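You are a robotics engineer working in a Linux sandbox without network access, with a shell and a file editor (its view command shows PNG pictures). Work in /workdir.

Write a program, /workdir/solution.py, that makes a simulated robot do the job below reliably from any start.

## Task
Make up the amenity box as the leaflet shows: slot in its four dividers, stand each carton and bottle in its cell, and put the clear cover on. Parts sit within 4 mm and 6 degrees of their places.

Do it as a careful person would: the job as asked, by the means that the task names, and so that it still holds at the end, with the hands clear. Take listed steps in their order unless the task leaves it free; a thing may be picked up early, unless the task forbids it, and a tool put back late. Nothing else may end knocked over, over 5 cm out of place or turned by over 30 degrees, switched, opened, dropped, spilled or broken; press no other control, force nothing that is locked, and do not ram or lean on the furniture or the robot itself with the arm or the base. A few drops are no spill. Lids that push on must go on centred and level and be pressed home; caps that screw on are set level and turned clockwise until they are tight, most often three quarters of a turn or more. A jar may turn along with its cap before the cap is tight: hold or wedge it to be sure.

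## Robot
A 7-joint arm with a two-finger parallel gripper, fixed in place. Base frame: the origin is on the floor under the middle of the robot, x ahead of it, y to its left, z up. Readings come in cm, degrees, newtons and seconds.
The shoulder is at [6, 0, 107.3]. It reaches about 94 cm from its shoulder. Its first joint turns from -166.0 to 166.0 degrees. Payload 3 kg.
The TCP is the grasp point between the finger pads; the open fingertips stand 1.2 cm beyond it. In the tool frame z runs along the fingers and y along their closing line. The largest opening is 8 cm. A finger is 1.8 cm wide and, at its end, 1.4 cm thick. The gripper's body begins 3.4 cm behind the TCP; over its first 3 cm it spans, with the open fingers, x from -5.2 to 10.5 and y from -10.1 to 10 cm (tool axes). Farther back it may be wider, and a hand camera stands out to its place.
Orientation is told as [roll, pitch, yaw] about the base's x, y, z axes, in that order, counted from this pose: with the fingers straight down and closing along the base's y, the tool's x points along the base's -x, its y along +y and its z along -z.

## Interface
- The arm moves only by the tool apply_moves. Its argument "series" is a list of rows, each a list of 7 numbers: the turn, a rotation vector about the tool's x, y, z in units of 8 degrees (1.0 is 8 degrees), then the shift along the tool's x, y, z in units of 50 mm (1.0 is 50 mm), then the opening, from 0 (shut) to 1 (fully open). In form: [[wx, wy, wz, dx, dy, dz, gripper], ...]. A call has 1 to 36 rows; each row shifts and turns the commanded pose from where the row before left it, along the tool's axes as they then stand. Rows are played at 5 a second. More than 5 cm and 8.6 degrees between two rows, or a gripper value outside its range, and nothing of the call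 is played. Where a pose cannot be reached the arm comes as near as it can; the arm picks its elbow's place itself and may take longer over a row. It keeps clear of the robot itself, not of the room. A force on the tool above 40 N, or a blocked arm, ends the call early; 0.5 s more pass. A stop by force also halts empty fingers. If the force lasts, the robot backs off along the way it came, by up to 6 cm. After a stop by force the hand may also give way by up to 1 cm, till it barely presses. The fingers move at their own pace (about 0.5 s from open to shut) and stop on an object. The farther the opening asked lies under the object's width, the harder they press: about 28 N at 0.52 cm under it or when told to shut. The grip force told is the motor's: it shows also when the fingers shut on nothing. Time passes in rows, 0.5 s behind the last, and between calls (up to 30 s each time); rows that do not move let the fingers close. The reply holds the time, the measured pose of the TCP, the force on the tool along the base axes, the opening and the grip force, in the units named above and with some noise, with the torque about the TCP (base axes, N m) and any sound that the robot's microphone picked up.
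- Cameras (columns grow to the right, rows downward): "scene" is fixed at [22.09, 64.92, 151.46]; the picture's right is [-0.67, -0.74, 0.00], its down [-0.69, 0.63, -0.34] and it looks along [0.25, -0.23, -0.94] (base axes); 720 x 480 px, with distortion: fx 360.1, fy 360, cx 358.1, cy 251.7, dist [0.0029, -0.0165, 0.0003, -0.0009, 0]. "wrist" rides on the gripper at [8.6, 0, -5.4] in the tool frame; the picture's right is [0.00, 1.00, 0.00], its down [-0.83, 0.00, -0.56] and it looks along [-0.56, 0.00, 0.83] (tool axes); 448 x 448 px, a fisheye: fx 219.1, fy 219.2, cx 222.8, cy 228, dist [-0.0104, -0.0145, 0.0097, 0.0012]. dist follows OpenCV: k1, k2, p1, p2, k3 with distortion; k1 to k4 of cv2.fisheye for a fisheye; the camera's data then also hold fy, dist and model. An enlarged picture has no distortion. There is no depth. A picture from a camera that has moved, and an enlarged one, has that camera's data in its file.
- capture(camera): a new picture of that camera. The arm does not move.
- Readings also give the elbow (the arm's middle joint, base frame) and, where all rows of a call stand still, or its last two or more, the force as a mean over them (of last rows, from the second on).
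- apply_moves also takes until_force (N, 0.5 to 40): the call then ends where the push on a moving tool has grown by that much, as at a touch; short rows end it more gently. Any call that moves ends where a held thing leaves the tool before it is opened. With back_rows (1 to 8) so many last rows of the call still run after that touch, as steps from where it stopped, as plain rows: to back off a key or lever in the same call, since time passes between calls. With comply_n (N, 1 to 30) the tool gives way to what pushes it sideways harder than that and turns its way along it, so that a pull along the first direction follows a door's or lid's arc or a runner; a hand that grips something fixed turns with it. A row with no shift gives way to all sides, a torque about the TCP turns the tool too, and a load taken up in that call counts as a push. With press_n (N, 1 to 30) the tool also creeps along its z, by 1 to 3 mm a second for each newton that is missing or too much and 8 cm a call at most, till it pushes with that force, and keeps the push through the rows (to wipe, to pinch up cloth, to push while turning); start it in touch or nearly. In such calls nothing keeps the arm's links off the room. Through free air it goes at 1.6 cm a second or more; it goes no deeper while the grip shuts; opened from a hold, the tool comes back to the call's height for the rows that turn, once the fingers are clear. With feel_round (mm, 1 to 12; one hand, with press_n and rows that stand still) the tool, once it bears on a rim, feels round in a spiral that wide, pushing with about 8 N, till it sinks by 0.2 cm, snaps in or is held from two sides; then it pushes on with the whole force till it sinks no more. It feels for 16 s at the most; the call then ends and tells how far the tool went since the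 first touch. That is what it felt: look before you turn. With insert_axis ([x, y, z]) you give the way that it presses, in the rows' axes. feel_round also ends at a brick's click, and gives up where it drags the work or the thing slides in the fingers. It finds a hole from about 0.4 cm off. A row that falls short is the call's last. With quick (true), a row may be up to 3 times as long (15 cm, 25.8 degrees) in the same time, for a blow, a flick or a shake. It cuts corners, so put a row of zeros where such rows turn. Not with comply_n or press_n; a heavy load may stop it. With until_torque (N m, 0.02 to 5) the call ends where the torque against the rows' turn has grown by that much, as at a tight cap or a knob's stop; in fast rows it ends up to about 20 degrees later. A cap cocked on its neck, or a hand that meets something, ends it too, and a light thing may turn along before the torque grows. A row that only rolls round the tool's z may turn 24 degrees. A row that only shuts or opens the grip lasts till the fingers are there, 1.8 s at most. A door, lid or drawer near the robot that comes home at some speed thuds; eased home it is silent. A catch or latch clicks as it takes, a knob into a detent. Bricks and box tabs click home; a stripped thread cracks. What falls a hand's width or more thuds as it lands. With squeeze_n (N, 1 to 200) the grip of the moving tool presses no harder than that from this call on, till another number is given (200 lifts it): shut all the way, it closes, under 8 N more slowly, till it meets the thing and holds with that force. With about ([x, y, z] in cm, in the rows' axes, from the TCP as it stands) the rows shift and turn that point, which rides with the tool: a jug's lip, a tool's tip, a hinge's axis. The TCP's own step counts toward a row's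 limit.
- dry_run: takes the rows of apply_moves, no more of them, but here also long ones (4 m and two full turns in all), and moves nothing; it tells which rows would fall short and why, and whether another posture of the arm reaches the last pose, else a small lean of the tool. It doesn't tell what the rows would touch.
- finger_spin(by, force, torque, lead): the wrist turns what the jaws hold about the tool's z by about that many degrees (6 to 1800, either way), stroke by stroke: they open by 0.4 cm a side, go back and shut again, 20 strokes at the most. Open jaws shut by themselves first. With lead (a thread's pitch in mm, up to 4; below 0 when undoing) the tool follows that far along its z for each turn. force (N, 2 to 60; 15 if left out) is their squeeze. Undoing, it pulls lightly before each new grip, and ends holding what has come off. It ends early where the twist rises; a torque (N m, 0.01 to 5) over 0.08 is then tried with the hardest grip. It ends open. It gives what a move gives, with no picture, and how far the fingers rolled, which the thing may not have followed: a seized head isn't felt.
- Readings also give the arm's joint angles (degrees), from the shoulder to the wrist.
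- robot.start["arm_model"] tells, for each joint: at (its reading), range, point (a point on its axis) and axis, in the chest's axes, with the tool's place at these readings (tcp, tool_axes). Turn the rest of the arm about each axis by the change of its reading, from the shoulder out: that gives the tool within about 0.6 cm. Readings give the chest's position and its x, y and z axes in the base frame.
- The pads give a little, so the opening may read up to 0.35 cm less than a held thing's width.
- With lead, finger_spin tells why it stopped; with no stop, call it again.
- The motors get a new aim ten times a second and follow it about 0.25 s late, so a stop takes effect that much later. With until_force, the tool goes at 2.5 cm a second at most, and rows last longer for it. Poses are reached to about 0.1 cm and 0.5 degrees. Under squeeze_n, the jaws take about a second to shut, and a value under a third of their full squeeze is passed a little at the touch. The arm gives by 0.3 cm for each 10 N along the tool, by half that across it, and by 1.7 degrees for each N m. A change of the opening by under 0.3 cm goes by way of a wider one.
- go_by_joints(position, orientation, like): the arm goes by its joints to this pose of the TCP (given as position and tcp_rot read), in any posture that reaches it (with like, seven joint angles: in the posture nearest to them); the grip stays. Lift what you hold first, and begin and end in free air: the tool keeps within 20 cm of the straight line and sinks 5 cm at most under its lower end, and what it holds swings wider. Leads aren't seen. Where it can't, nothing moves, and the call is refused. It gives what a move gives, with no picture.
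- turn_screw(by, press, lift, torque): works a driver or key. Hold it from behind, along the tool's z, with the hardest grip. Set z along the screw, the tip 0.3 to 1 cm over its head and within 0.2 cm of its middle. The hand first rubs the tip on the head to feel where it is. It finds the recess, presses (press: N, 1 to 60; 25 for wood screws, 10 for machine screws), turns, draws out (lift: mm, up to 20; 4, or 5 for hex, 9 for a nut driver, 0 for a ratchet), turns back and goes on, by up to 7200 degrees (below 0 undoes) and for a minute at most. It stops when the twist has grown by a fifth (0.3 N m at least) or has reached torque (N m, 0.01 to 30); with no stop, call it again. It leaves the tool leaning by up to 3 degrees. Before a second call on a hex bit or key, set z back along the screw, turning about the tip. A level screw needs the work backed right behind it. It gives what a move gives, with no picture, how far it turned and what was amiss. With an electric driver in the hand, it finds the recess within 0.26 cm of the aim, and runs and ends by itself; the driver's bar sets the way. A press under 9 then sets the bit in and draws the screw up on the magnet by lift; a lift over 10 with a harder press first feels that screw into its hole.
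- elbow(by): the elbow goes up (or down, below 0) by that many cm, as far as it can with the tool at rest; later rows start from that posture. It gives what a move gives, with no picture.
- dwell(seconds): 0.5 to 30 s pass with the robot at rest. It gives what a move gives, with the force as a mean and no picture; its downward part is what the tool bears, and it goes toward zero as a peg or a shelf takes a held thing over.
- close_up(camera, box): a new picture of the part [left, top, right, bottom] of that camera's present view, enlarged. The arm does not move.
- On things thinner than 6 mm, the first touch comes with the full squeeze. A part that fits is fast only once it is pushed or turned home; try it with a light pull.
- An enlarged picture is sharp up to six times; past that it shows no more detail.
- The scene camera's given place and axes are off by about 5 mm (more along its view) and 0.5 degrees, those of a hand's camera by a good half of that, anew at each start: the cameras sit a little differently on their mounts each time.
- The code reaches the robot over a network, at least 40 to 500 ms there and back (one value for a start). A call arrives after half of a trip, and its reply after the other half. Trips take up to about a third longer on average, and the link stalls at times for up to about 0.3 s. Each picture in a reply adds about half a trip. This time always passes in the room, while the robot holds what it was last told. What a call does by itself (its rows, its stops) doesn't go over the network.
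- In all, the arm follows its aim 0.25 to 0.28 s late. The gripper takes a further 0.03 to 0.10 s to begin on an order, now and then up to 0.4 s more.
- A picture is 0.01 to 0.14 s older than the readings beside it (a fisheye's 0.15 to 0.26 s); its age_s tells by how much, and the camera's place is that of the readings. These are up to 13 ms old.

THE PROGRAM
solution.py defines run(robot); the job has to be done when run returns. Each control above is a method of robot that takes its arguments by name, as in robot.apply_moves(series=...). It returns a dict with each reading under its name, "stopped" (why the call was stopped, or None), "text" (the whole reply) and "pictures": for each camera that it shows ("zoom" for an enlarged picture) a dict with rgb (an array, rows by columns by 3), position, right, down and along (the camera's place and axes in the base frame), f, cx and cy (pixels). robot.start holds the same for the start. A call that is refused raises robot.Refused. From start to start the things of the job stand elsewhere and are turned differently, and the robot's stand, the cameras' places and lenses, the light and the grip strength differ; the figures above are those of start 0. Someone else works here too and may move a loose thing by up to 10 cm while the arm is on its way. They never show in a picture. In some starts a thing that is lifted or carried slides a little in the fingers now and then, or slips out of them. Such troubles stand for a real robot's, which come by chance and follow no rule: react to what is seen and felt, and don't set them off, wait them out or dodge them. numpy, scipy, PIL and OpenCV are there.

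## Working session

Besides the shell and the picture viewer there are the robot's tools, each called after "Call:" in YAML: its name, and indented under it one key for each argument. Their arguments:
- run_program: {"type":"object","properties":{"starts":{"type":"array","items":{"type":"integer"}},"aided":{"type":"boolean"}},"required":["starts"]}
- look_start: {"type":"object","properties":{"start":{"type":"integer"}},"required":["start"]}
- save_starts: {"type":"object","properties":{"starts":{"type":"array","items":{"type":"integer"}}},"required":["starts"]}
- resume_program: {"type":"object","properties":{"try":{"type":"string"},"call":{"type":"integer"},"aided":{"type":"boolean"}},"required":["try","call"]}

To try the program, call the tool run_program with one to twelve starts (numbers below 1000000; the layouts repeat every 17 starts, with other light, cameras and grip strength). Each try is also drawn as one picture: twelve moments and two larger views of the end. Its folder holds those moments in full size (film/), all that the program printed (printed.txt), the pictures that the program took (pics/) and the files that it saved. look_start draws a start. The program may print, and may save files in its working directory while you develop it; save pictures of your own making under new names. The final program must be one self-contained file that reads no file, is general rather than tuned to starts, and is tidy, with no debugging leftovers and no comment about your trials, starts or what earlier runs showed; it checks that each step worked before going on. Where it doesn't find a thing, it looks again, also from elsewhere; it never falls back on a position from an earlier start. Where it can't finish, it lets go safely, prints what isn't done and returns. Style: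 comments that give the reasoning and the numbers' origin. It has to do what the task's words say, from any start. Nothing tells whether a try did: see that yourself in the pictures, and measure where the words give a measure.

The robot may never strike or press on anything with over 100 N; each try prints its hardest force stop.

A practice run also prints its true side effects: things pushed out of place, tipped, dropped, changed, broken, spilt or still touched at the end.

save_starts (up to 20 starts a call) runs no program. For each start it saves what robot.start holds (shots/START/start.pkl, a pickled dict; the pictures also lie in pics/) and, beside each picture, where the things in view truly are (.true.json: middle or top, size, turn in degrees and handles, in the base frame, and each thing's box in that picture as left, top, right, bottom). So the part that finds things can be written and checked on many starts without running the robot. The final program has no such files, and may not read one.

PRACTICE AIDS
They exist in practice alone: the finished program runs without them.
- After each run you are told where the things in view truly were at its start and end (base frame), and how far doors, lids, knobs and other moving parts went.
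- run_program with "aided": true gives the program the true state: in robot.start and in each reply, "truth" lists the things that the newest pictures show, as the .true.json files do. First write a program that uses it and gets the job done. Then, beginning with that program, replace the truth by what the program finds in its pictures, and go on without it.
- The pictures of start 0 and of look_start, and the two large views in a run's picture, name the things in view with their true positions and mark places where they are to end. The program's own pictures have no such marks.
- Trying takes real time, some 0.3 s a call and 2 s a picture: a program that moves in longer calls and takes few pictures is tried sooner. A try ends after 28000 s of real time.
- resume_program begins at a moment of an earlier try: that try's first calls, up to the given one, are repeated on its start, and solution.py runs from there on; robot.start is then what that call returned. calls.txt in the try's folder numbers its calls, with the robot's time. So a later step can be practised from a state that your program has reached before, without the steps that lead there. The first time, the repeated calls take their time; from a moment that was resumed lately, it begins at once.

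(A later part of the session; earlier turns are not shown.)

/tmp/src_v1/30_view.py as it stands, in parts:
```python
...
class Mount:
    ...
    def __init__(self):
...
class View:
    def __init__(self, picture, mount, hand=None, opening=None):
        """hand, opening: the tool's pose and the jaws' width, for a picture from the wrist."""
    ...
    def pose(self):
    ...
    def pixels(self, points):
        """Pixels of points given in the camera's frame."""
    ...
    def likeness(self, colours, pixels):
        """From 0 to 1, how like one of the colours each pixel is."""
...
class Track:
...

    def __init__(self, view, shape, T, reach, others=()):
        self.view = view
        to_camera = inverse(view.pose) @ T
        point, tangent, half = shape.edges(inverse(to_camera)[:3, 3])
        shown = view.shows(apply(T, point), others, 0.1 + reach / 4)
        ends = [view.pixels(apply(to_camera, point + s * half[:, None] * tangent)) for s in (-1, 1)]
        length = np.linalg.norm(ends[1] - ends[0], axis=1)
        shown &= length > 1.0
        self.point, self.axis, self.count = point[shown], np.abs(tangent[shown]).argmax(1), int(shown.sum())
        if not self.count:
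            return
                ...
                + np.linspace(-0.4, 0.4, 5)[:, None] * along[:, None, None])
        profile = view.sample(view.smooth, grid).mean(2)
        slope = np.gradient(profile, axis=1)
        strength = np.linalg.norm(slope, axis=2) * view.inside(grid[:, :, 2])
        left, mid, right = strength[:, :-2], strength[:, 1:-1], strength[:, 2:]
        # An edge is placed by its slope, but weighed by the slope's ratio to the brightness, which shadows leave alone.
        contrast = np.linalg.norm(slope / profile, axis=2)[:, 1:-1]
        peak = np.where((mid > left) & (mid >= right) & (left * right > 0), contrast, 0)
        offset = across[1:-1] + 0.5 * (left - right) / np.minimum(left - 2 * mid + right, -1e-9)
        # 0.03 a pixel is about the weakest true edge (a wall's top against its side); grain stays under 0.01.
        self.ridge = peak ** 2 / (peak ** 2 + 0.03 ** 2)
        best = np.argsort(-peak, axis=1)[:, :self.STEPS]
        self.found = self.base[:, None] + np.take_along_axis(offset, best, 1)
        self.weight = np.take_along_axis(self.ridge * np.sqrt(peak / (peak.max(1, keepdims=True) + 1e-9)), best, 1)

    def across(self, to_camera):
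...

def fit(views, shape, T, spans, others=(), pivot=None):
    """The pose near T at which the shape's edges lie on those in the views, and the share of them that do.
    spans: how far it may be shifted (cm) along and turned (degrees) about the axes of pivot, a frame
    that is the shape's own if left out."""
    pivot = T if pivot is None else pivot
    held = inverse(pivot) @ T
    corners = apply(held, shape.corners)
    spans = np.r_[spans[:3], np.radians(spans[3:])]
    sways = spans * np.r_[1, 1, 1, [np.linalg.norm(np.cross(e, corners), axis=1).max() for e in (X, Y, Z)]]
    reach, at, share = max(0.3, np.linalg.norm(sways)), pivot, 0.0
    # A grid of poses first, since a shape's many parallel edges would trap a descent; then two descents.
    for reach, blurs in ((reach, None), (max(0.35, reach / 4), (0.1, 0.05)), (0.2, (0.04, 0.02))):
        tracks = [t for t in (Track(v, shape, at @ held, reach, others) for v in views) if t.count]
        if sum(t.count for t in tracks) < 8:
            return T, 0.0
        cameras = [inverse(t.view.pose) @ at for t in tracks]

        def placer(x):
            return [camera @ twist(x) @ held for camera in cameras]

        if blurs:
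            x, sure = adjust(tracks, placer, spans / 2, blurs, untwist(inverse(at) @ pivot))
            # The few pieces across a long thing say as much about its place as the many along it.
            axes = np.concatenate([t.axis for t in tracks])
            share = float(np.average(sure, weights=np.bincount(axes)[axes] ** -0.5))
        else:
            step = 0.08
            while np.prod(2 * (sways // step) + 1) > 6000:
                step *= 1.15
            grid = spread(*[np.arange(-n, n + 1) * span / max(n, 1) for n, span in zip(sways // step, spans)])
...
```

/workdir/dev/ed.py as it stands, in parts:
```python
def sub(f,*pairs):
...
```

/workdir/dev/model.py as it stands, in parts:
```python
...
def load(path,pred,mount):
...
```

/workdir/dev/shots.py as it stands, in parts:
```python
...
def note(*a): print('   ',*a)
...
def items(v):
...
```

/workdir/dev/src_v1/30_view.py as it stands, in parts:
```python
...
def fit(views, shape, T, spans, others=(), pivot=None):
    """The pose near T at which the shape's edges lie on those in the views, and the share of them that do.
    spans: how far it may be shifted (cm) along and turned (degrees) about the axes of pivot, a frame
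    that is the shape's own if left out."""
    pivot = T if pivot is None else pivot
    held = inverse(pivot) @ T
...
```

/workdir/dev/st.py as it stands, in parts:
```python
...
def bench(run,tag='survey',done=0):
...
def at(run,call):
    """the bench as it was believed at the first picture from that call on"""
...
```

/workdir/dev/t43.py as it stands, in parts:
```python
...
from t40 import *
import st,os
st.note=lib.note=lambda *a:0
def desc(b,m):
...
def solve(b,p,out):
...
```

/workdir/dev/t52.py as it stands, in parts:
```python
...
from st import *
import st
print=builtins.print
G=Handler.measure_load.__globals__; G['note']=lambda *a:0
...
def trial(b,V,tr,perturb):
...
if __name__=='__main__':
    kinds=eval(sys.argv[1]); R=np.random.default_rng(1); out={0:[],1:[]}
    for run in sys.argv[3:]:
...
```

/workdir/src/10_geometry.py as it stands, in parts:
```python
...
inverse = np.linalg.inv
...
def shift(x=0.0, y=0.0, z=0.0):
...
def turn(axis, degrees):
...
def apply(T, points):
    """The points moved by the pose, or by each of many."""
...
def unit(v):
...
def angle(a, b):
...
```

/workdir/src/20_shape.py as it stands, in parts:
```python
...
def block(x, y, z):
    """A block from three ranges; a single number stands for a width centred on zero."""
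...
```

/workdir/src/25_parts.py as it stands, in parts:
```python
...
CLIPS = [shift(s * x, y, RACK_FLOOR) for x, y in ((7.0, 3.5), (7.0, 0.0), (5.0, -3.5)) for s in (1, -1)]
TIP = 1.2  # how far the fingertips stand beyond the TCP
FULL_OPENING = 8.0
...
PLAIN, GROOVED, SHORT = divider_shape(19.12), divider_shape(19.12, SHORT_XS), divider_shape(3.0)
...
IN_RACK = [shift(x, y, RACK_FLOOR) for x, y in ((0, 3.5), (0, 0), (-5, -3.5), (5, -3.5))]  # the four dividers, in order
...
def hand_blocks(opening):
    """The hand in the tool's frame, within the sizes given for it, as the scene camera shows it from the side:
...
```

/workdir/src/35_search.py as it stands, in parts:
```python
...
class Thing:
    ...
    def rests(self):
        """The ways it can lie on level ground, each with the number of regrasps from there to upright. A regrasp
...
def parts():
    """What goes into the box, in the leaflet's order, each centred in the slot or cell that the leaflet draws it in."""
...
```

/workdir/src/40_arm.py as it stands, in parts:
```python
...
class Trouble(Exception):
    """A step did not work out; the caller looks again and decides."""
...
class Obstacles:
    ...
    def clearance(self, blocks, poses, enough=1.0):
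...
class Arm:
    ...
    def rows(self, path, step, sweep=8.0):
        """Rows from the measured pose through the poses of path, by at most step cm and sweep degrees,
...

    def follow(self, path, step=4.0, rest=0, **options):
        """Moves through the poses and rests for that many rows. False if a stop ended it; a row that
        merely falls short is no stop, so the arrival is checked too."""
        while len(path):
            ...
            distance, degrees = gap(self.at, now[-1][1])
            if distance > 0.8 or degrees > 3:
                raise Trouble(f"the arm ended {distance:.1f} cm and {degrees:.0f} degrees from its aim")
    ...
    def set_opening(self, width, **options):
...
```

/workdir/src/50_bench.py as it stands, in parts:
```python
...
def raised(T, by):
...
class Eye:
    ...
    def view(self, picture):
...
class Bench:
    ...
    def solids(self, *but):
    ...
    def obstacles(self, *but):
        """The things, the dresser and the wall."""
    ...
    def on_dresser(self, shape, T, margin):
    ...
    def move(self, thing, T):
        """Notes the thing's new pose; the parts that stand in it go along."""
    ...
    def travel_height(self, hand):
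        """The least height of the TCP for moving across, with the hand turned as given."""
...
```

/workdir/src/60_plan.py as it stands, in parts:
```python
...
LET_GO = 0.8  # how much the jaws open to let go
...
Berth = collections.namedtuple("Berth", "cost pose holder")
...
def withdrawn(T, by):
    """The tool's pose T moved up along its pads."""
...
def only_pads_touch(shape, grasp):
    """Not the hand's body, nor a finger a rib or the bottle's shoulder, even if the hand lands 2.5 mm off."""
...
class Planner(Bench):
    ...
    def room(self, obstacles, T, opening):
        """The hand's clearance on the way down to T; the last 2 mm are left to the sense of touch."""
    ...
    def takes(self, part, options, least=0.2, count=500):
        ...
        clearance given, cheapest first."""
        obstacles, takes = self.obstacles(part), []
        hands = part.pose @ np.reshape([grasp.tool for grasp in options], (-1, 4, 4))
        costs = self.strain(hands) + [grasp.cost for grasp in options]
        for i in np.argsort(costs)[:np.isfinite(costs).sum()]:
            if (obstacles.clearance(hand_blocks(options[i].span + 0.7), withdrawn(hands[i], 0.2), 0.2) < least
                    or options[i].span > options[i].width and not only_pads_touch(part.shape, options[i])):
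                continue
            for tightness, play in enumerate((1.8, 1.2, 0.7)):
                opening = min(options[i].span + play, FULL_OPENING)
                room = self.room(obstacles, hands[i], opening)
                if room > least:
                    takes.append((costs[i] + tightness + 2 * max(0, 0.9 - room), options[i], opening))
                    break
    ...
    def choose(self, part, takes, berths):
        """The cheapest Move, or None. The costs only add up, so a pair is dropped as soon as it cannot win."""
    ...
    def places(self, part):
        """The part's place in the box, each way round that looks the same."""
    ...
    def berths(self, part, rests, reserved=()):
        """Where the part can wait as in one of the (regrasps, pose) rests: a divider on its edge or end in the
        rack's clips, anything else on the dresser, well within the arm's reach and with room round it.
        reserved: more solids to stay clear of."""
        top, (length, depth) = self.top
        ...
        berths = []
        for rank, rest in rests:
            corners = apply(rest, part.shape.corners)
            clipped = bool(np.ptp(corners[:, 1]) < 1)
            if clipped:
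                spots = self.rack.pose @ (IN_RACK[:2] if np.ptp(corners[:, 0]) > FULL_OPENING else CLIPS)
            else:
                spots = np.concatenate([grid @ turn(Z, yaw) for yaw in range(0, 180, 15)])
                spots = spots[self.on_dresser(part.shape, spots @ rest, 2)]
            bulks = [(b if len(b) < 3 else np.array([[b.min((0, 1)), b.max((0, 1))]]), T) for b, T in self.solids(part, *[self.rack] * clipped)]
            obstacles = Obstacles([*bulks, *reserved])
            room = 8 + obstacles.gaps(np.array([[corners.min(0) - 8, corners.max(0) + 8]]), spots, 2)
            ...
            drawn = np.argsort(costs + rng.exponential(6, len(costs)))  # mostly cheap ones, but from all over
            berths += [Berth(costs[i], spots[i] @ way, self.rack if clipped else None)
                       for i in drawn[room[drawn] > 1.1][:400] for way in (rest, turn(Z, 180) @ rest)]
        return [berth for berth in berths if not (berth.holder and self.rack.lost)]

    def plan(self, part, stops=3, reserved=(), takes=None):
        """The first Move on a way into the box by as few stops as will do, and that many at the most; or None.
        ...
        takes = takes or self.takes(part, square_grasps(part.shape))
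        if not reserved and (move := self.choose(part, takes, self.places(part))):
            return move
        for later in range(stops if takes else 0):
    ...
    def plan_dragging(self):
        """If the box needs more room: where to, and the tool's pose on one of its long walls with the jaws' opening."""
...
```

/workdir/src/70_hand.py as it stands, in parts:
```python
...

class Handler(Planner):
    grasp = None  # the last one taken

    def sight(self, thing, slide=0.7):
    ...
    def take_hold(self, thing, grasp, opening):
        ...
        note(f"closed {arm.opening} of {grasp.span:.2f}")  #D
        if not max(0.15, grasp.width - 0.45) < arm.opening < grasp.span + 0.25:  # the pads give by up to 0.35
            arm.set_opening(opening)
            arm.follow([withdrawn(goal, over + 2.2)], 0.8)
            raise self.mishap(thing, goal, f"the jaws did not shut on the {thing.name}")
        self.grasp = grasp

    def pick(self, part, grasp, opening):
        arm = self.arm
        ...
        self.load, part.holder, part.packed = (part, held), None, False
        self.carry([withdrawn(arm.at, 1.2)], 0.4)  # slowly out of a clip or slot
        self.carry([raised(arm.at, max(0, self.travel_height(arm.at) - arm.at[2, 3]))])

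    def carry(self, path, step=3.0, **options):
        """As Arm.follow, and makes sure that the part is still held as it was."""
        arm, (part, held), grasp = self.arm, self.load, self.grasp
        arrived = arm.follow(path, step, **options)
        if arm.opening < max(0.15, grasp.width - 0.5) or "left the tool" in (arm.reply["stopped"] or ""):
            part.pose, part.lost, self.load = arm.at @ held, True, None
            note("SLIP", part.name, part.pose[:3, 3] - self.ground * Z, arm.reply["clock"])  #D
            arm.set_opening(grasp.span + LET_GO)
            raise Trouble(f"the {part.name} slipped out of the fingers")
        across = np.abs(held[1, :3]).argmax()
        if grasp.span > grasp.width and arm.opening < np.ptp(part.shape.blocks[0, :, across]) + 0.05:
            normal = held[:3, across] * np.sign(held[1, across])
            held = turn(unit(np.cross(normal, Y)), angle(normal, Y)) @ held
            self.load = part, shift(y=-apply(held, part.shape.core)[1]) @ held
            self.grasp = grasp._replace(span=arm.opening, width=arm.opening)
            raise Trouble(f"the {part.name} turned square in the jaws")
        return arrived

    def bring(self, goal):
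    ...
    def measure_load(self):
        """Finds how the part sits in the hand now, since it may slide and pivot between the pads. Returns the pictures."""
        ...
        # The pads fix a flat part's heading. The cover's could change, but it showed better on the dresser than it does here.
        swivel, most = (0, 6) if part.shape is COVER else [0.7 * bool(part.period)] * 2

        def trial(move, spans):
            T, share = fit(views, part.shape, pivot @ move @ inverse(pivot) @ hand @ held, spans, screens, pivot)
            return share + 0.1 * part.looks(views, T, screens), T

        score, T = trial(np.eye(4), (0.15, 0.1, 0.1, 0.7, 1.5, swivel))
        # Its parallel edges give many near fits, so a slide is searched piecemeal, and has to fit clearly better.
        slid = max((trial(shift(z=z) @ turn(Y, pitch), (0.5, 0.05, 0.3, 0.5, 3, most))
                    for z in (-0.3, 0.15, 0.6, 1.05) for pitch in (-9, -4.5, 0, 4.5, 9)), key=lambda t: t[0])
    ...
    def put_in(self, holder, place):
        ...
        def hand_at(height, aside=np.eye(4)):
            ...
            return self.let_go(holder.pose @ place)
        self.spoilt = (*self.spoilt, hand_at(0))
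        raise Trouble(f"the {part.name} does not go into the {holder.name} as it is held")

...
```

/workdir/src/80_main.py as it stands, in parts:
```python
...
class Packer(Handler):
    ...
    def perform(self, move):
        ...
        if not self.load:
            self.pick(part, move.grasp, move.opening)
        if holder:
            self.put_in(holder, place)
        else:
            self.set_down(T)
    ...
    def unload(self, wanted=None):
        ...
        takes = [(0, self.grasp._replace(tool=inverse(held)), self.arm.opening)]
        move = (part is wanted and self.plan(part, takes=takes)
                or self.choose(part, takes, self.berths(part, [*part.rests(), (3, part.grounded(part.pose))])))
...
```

```bash
cd /workdir && python3 - <<'P'
import sys; sys.path.insert(0,'dev')
from ed import sub
sub('src/30_view.py',
'''    def __init__(self, view, shape, T, reach, others=()):
        self.view = view
''','''    def __init__(self, view, shape, T, reach, others=(), colours=()):
        """colours: if given, an edge counts for little unless one of them shows beside it."""
        self.view = view
''',
'''        offset = across[1:-1] + 0.5''','''        if colours:
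            beside = ndimage.maximum_filter1d(view.likeness(colours, grid[:, 1:-1, 2]), 11, axis=1)
            peak = peak * np.minimum(1, 0.05 + 2 * beside) * (beside > 0.1) if K[0] else peak
        offset = across[1:-1] + 0.5''',
'''def fit(views, shape, T, spans, others=(), pivot=None):''','''K=[1,0.5]
def fit(views, shape, T, spans, others=(), pivot=None, colours=(), slack=0.5):''',
'''at @ held, reach, others) for''','''at @ held, reach, others, colours) for''',
'''placer, spans / 2, blurs''','''placer, spans * slack, blurs''')
sub('src/70_hand.py',
'''        def trial(move, spans):
            T, share = fit(views, part.shape, pivot @ move @ inverse(pivot) @ hand @ held, spans, screens, pivot)
''','''        def trial(move, spans, slack=0.5):
            T, share = fit(views, part.shape, pivot @ move @ inverse(pivot) @ hand @ held, spans, screens, pivot, part.colours if len(crops) > 1 else (), slack)
''','''(0.5, 0.05, 0.3, 0.5, 3, most))''','''(0.5, 0.05, 0.3, 0.5, 3, most), K[1])''')
s=open('dev/t52.py').read()
s=s.replace("    kinds=eval","    G['K'][:]=eval(os.environ.get('K','1,.5'))\n    kinds=eval").replace("import st\n","import st,os\n")
open('dev/t52.py','w').write(s)
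P
cd dev; export OMP_NUM_THREADS=1; R="030_start74 030_start80 030_start84 030_start69 031_start87 031_start93"
for k in "1,.5" "1,3"; do (K=$k python3 t52.py "(0,1)" 2 $R > /tmp/k$k.txt 2>&1 &) ; done; sleep 125; for k in "1,.5" "1,3"; do echo $k; sed 's/  */ /g' /tmp/k$k.txt; done
```

```text
1,.5
74 41 1 [-0.1 -0.7 -2. 3.7]
84 41 1 [-0.6 0.7 -0.3 4.3]
84 61 1 [-2.4 0.8 -0.2 0.8]
87 105 1 [-1.2 -1.4 6.3 4.4]
87 116 1 [-0.9 -0.7 -6.9 3.8]
87 126 1 [ 1.5 -0.2 -8.8 6. ]
87 136 1 [ -2.9 -0.6 -16. 9.9]
87 146 1 [ -1.9 -0.8 -12.8 7.9]
87 165 1 [-2. -0.8 12.3 2.7]
87 221 1 [-1.3 1.5 -2.8 1. ]
87 254 1 [-6.3 0.3 5.2 0.9]
87 287 0 [-0.4 -0.4 -2.4 0.3]
87 287 1 [-0.4 -0.4 -2.4 0.3]
87 324 1 [-2.6 0.3 -3.3 0.9]
93 137 1 [ 2.6 -0.1 0.1 -0.2]
93 165 1 [ 2.2 -0.3 -7.3 4.8]
93 176 1 [ 2.5 -1. 4.2 2.8]
93 185 1 [ 3.6 -1.3 -9.6 0.1]
93 218 0 [-0. -0.5 3.5 0.2]
93 238 0 [ 2.8 0.2 2.3 -0.7]
93 238 1 [ 0.3 0.2 2.7 -0.4]
93 248 0 [3.5 0.6 1.8 0.2]
93 258 0 [ 3.1 -0.4 2. 0.2]
93 267 0 [ 1.8 0.2 2.6 -1.6]
93 320 1 [ 0.2 -0.5 2.5 0.3]
93 385 1 [0. 0.1 3.7 1.4]
0 42 rms [1.17 0.65 1.27 0.59] median [0.56 0.48 0.67 0.24]
1 42 rms [1.65 0.66 4.93 2.75] median [0.55 0.5 1.86 0.63]
1,3
```

```bash
sleep 20; sed 's/  */ /g' "/tmp/k1,3.txt"
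```

```text
84 41 1 [-0.6 0.7 -0.3 4.3]
84 61 1 [-2.4 0.8 -0.2 0.8]
87 105 1 [-0.8 -1.4 3.1 2.4]
87 116 1 [ 0.8 -0.7 -2.7 1.5]
87 136 1 [ 0.4 -0.6 -6.7 4.3]
87 146 1 [-0.4 -0.7 9.1 6.1]
87 165 1 [ 0.1 -0.9 -6.2 3.6]
87 211 0 [-3.2 2. -3. -0. ]
87 221 0 [-0.4 1.4 -2.3 -0.2]
87 221 1 [-0.9 1.2 -2.8 -1. ]
87 254 1 [-6.3 0.4 5.2 0.9]
87 287 0 [-0.4 -0.2 -2.4 0.3]
87 287 1 [-0.3 -0.2 -2.3 0.3]
87 324 1 [-2.2 0.4 -2.7 0.9]
93 137 1 [ 2.3 -0.1 -0.1 -0.2]
93 165 1 [ 2.1 -0.3 -6.6 4.3]
93 176 1 [ 1.8 -1.1 -5.6 3.7]
93 185 1 [ 3.8 -1.4 -9. -0.3]
93 238 0 [ 2.8 0.2 2.3 -0.7]
93 248 0 [3.5 0.6 1.8 0.2]
93 258 0 [ 3.1 -0.4 2. 0.2]
93 267 0 [ 1.8 0.2 2.6 -1.6]
93 385 1 [0. 0.1 3.7 1.4]
0 42 rms [1.22 0.69 1.29 0.59] median [0.57 0.48 0.7 0.23]
1 42 rms [1.45 0.65 3.27 1.85] median [0.47 0.48 1.57 0.64]
```

```bash
cd /workdir && python3 - <<'P'
import sys; sys.path.insert(0,'dev')
from ed import sub
sub('src/30_view.py',
'''            peak = peak * np.minimum(1, 0.05 + 2 * beside) * (beside > 0.1) if K[0] else peak
''','''            peak *= np.clip(2.5 * beside - 0.2, 0, 1)
''','''"""colours: if given, an edge counts for little unless one of them shows beside it."""''',
'''"""colours: if given, an edge counts only where one of them shows within 5 pixels."""''',
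'''K=[1,0.5]
''','',
'''    that is the shape's own if left out."""''','''    that is the shape's own if left out. slack: how far it is expected to be off, as a share of the spans."""''')
sub('src/70_hand.py',
'''        def trial(move, spans, slack=0.5):
            T, share = fit(views, part.shape, pivot @ move @ inverse(pivot) @ hand @ held, spans, screens, pivot, part.colours if len(crops) > 1 else (), slack)
''','''        colours = part.colours if len(crops) > 1 else ()  # or an edge behind it may pass for its narrow end

        def trial(move, spans, slack):
            T, share = fit(views, part.shape, pivot @ move @ inverse(pivot) @ hand @ held, spans, screens, pivot, colours, slack)
''','''[0.7 * bool(part.period)] * 2

''','''[0.7 * bool(part.period)] * 2
''','''0.7, 1.5, swivel))''','''0.7, 1.5, swivel), 0.5)''',
'''(0.5, 0.05, 0.3, 0.5, 3, most), K[1])''','''(0.5, 0.05, 0.3, 0.5, 3, most), 3 if colours else 0.5)''',
'''class Handler(Planner):
    grasp = None  # the last one taken
''','''def faces_held(shape, held, opening):
    """The axis of a block that lies along the jaws' closing line, as far as their opening tells; None if it is askew."""
    sizes = np.ptp(shape.blocks[0], axis=0)
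    along = np.abs(held[1, :3]) * (sizes - 0.35 < opening) * (opening < sizes + 0.05)
    return int(along.argmax()) if along.max() > 0.3 else None


class Handler(Planner):
    grasp = None  # the last one taken
    jammed = False  # the load would not go in, so it may not sit in the hand as it seems to
''',
'''        if not max(0.15, grasp.width - 0.45) < arm.opening < grasp.span + 0.25:  # the pads give by up to 0.35
''','''        squared = grasp.span > grasp.width and faces_held(thing.shape, inverse(grasp.tool), arm.opening) is not None
        if not (squared or max(0.15, grasp.span - 0.6) < arm.opening < grasp.span + 0.25):  # the pads give by up to 0.35
''',
'''        self.grasp = grasp

''','''        self.grasp, self.jammed = grasp, False

''',
'''        self.carry([withdrawn(arm.at, 1.2)], 0.4)  # slowly out of a clip or slot
        self.carry([raised(arm.at, max(0, self.travel_height(arm.at) - arm.at[2, 3]))])

    def carry(self, path, step=3.0, **options):
        """As Arm.follow, and makes sure that the part is still held as it was."""
        arm, (part, held), grasp = self.arm, self.load, self.grasp
        arrived = arm.follow(path, step, **options)
        if arm.opening < max(0.15, grasp.width - 0.5) or "left the tool" in (arm.reply["stopped"] or ""):
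            part.pose, part.lost, self.load = arm.at @ held, True, None
            note("SLIP", part.name, part.pose[:3, 3] - self.ground * Z, arm.reply["clock"])  #D
            arm.set_opening(grasp.span + LET_GO)
            raise Trouble(f"the {part.name} slipped out of the fingers")
        across = np.abs(held[1, :3]).argmax()
        if grasp.span > grasp.width and arm.opening < np.ptp(part.shape.blocks[0, :, across]) + 0.05:
            normal = held[:3, across] * np.sign(held[1, across])
            held = turn(unit(np.cross(normal, Y)), angle(normal, Y)) @ held
            self.load = part, shift(y=-apply(held, part.shape.core)[1]) @ held
            self.grasp = grasp._replace(span=arm.opening, width=arm.opening)
            raise Trouble(f"the {part.name} turned square in the jaws")
        return arrived
''','''        arm.follow([withdrawn(arm.at, 1.2)], 0.4, exact=False)  # slowly out of a clip or slot, which may pull it aside
        self.check_load()
        arm.follow([raised(arm.at, max(0, self.travel_height(arm.at) - arm.at[2, 3]))], 3.0)
        self.check_load()

    def check_load(self):
        """Makes sure that the part is still held. True if it has just turned square between the pads."""
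        arm, (part, held), grasp = self.arm, self.load, self.grasp
        if arm.opening < max(0.15, grasp.width - 0.5) or "left the tool" in (arm.reply["stopped"] or ""):
            part.pose, part.lost, self.load = arm.at @ held, True, None
            note("SLIP", part.name, part.pose[:3, 3] - self.ground * Z, arm.reply["clock"])  #D
            arm.set_opening(grasp.span + LET_GO)
            raise Trouble(f"the {part.name} slipped out of the fingers")
        if grasp.span == grasp.width or (axis := faces_held(part.shape, held, arm.opening)) is None:
            return False
        normal = held[:3, axis] * np.sign(held[1, axis])
        held = turn(unit(np.cross(normal, Y)), angle(normal, Y)) @ held
        self.load = part, shift(y=-apply(held, part.shape.core)[1]) @ held
        self.grasp = grasp._replace(span=arm.opening, width=arm.opening)
        note("squared", axis, arm.opening)  #D
        return True

    def carry(self, path, step=3.0, **options):
        """As Arm.follow, and makes sure that the part is still held as it was."""
        arrived = self.arm.follow(path, step, **options)
        if self.check_load():
            raise Trouble(f"the {self.load[0].name} turned in the jaws")
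        return arrived
''',
'''        self.spoilt = (*self.spoilt, hand_at(0))
''','''        self.spoilt, self.jammed = (*self.spoilt, hand_at(0)), True
''')
sub('src/40_arm.py',
'''    def follow(self, path, step=4.0, rest=0, **options):
        """Moves through the poses and rests for that many rows. False if a stop ended it; a row that
        merely falls short is no stop, so the arrival is checked too."""''',
'''    def follow(self, path, step=4.0, rest=0, exact=True, **options):
        """Moves through the poses and rests for that many rows. False if a stop ended it; a row that
        merely falls short is no stop, so an exact move's arrival is checked too."""''',
'''            if distance > 0.8 or degrees > 3:''','''            if exact and (distance > 0.8 or degrees > 3):''')
sub('src/80_main.py',
'''            self.pick(part, move.grasp, move.opening)
''','''            self.pick(part, move.grasp, move.opening)
            if self.grasp is not move.grasp:  # it turned square in the jaws, so the plan no longer holds
                return
''',
'''        move = (part is wanted and self.plan(part, takes=takes)''','''        move = (part is wanted and not self.jammed and self.plan(part, takes=takes)''')
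sub('src/60_plan.py',
'''        obstacles, takes = self.obstacles(part), []
''','''        obstacles, takes = self.obstacles(part), []
        loose = Obstacles(self.solids(part, self.box, self.rack))
''',
'''            if (obstacles.clearance(hand_blocks(options[i].span + 0.7), withdrawn(hands[i], 0.2), 0.2) < least
                    or options[i].span > options[i].width and not only_pads_touch(part.shape, options[i])):
                continue
''','''            grasp = options[i]
            if obstacles.clearance(hand_blocks(grasp.span + 0.7), withdrawn(hands[i], 0.2), 0.2) < least:
                continue
            if grasp.span > grasp.width and not (only_pads_touch(part.shape, grasp)  # and they close on no other part
                                                 and loose.clearance(block(1.8, grasp.span, (-0.6, TIP))[None], hands[i]) > 0.1):
                continue
''','''min(options[i].span + play''','''min(grasp.span + play''','''room), options[i], opening))''','''room), grasp, opening))''',
'''        """Where the part can wait as in one of the (regrasps, pose) rests: a divider on its edge or end in the
        rack's clips, anything else on the dresser, well within the arm's reach and with room round it.
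        reserved: more solids to stay clear of."""''','''        """Where the part can wait as in one of the (regrasps, pose) rests: in the rack's clips if it is thin enough,
        or on the dresser, well within the arm's reach and with room round it. reserved: more solids to stay clear of."""''',
'''        for rank, rest in rests:
            corners = apply(rest, part.shape.corners)
            clipped = bool(np.ptp(corners[:, 1]) < 1)
            if clipped:
                spots = self.rack.pose @ (IN_RACK[:2] if np.ptp(corners[:, 0]) > FULL_OPENING else CLIPS)
            else:
                spots = np.concatenate([grid @ turn(Z, yaw) for yaw in range(0, 180, 15)])
                spots = spots[self.on_dresser(part.shape, spots @ rest, 2)]
            bulks = [(b if len(b) < 3 else np.array([[b.min((0, 1)), b.max((0, 1))]]), T) for b, T in self.solids(part, *[self.rack] * clipped)]
''','''        for (rank, rest), holder in itertools.product(rests, (self.rack, None)):
            corners = apply(rest, part.shape.corners)
            length, width, height = np.ptp(corners, axis=0)
            if holder and width < 1 and not holder.lost:
                spots = holder.pose @ (IN_RACK[:2] if length > FULL_OPENING else CLIPS)
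            elif not holder and height < 12 * width:  # it stands as long as it is set down within 5 degrees
                spots = np.concatenate([grid @ turn(Z, yaw) for yaw in range(0, 180, 15)])
                spots = spots[self.on_dresser(part.shape, spots @ rest, 2)]
            else:
                continue
            bulks = [(b if len(b) < 3 else np.array([[b.min((0, 1)), b.max((0, 1))]]), T) for b, T in self.solids(part, holder)]
''','''            berths += [Berth(costs[i], spots[i] @ way, self.rack if clipped else None)
                       for i in drawn[room[drawn] > 1.1][:400] for way in (rest, turn(Z, 180) @ rest)]
        return [berth for berth in berths if not (berth.holder and self.rack.lost)]
''','''            berths += [Berth(costs[i], spots[i] @ way, holder) for i in drawn[room[drawn] > 1.1][:400] for way in (rest, turn(Z, 180) @ rest)]
        return berths
''',
'''        if not reserved and (move := self.choose(part, takes, self.places(part))):
''','''        # In the hand a long divider shows only edge on, so the fit along its slots rests on its being taken up level.
        unsure = part.shape in (PLAIN, GROOVED) and abs(part.pose[2, 0]) > 0.03
        if not (reserved or unsure) and (move := self.choose(part, takes, self.places(part))):
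''')
s=open('dev/t52.py').read().replace("    G['K'][:]=eval(os.environ.get('K','1,.5'))\n","")
open('dev/t52.py','w').write(s)
P
cd dev && cat > t53.py <<'P'
# offline: plans for dividers lying flat at random places between the rack and the box
from t43 import *
from builtins import print
Handler.measure_load.__globals__['note']=lambda *a:0
R=np.random.default_rng(int(sys.argv[1])); tot=collections.Counter()
for run in sys.argv[3:]:
    for k in eval(sys.argv[2]):
      for rep in range(2):
        b=bench(run); p=b.parts[k]
        if pl:=b.plan_dragging(): b.move(b.box,pl[0])
        for q in b.parts[:k]: q.pose=b.box.pose@q.place; q.holder=b.box; q.packed=True
        A,B=p.pose[:3,3],(b.box.pose@p.place)[:3,3]; o=b.obstacles(p)
        for _ in range(3000):
            c=A+R.random()*(B-A)+np.r_[R.normal(0,4,2),0]; T=shift(*c[:2],b.ground)@turn(Z,R.uniform(0,360))@p.rests()[1][1]
            ups=[u for u in (0,.6,1.2,1.6,3.4) if o.clearance(p.shape.hulls,raised(T,u+.02))>0>o.clearance(p.shape.hulls*0.3+0.7*p.shape.core,raised(T,u-.3))]
            if ups and b.on_dresser(p.shape,T,0): break
        p.pose,p.holder=raised(T,ups[0]),None
        out=[]; t0=time.time(); solve(b,p,out); ok=not any('NONE' in x for x in out) and len(out)<7; tot[k,ok]+=1
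        print(run[-2:],k,f'z{ups[0]} {time.time()-t0:.0f}s','; '.join(out).replace('PARK ',''),flush=True)
print(sorted(tot.items()))
P
export OMP_NUM_THREADS=1; python3 t53.py 1 "(0,2,3)" 031_start85 031_start87 030_start74 > /tmp/a.txt 2>&1 & python3 t53.py 2 "(1,2,3)" 031_start90 030_start69 030_start80 > /tmp/b.txt 2>&1; wait; cut -c1-150 /tmp/a.txt /tmp/b.txt
```

```text
Still running in the background as job /tmp/bash_jobs.1000/3959b66cad69 (pid 7607).
```

```bash
cd /workdir; cat /tmp/a.txt /tmp/b.txt | head -80; ls /tmp/bash_jobs.1000/3959b66cad69; cat /tmp/bash_jobs.1000/3959b66cad69/rc 2>/dev/null; ps aux | grep python | head; wc -l src/*.py
```

```text
85 0 z3.4 6s pl W 45>-45 rackx; pl x-9 -45>45 d0.1 rack ; pl x-3 o0.7
85 0 z3.4 16s pl W 36y; pl W 45>-45 rackx; pl x9 -45>45 d0.1 rack ; pl x3 o0.7
Traceback (most recent call last):
  File "/workdir/dev/t53.py", line 17, in <module>
    p.pose,p.holder=raised(T,ups[0]),None
                             ~~~^^^
IndexError: list index out of range
pid
stderr
stdout
waiter
agent     7637  0.0  0.0   4320  2668 ?        S    00:09   0:00 grep python
    79 src/10_geometry.py
   120 src/20_shape.py
    82 src/25_parts.py
   243 src/30_view.py
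   172 src/35_search.py
    76 src/37_fallen.py
   159 src/40_arm.py
   325 src/50_bench.py
   306 src/60_plan.py
   245 src/70_hand.py
   111 src/80_main.py
  1918 total
```

```bash
cd /workdir; cat dev/build.sh; cat dev/t53.py
```

```text
#!/bin/bash
# usage: [FINAL=1] build.sh [extra files appended after the sources]
cd /workdir
python3 - "$@" <<'P'
import sys,glob,os
parts=[open(f).read().strip('\n') for f in sorted(glob.glob('src/*.py'))+sys.argv[1:]]
text='\n\n\n'.join(parts)+'\n'
if os.environ.get('FINAL'): text=''.join(l for l in text.splitlines(True) if not l.rstrip().endswith('#D'))
open('solution.py','w').write(text)
P
python3 -m py_compile solution.py
# offline: plans for dividers lying flat at random places between the rack and the box
from t43 import *
from builtins import print
Handler.measure_load.__globals__['note']=lambda *a:0
R=np.random.default_rng(int(sys.argv[1])); tot=collections.Counter()
for run in sys.argv[3:]:
    for k in eval(sys.argv[2]):
      for rep in range(2):
        b=bench(run); p=b.parts[k]
        if pl:=b.plan_dragging(): b.move(b.box,pl[0])
        for q in b.parts[:k]: q.pose=b.box.pose@q.place; q.holder=b.box; q.packed=True
        A,B=p.pose[:3,3],(b.box.pose@p.place)[:3,3]; o=b.obstacles(p)
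        for _ in range(3000):
            c=A+R.random()*(B-A)+np.r_[R.normal(0,4,2),0]; T=shift(*c[:2],b.ground)@turn(Z,R.uniform(0,360))@p.rests()[1][1]
            ups=[u for u in (0,.6,1.2,1.6,3.4) if o.clearance(p.shape.hulls,raised(T,u+.02))>0>o.clearance(p.shape.hulls*0.3+0.7*p.shape.core,raised(T,u-.3))]
            if ups and b.on_dresser(p.shape,T,0): break
        p.pose,p.holder=raised(T,ups[0]),None
        out=[]; t0=time.time(); solve(b,p,out); ok=not any('NONE' in x for x in out) and len(out)<7; tot[k,ok]+=1
        print(run[-2:],k,f'z{ups[0]} {time.time()-t0:.0f}s','; '.join(out).replace('PARK ',''),flush=True)
print(sorted(tot.items()))
```

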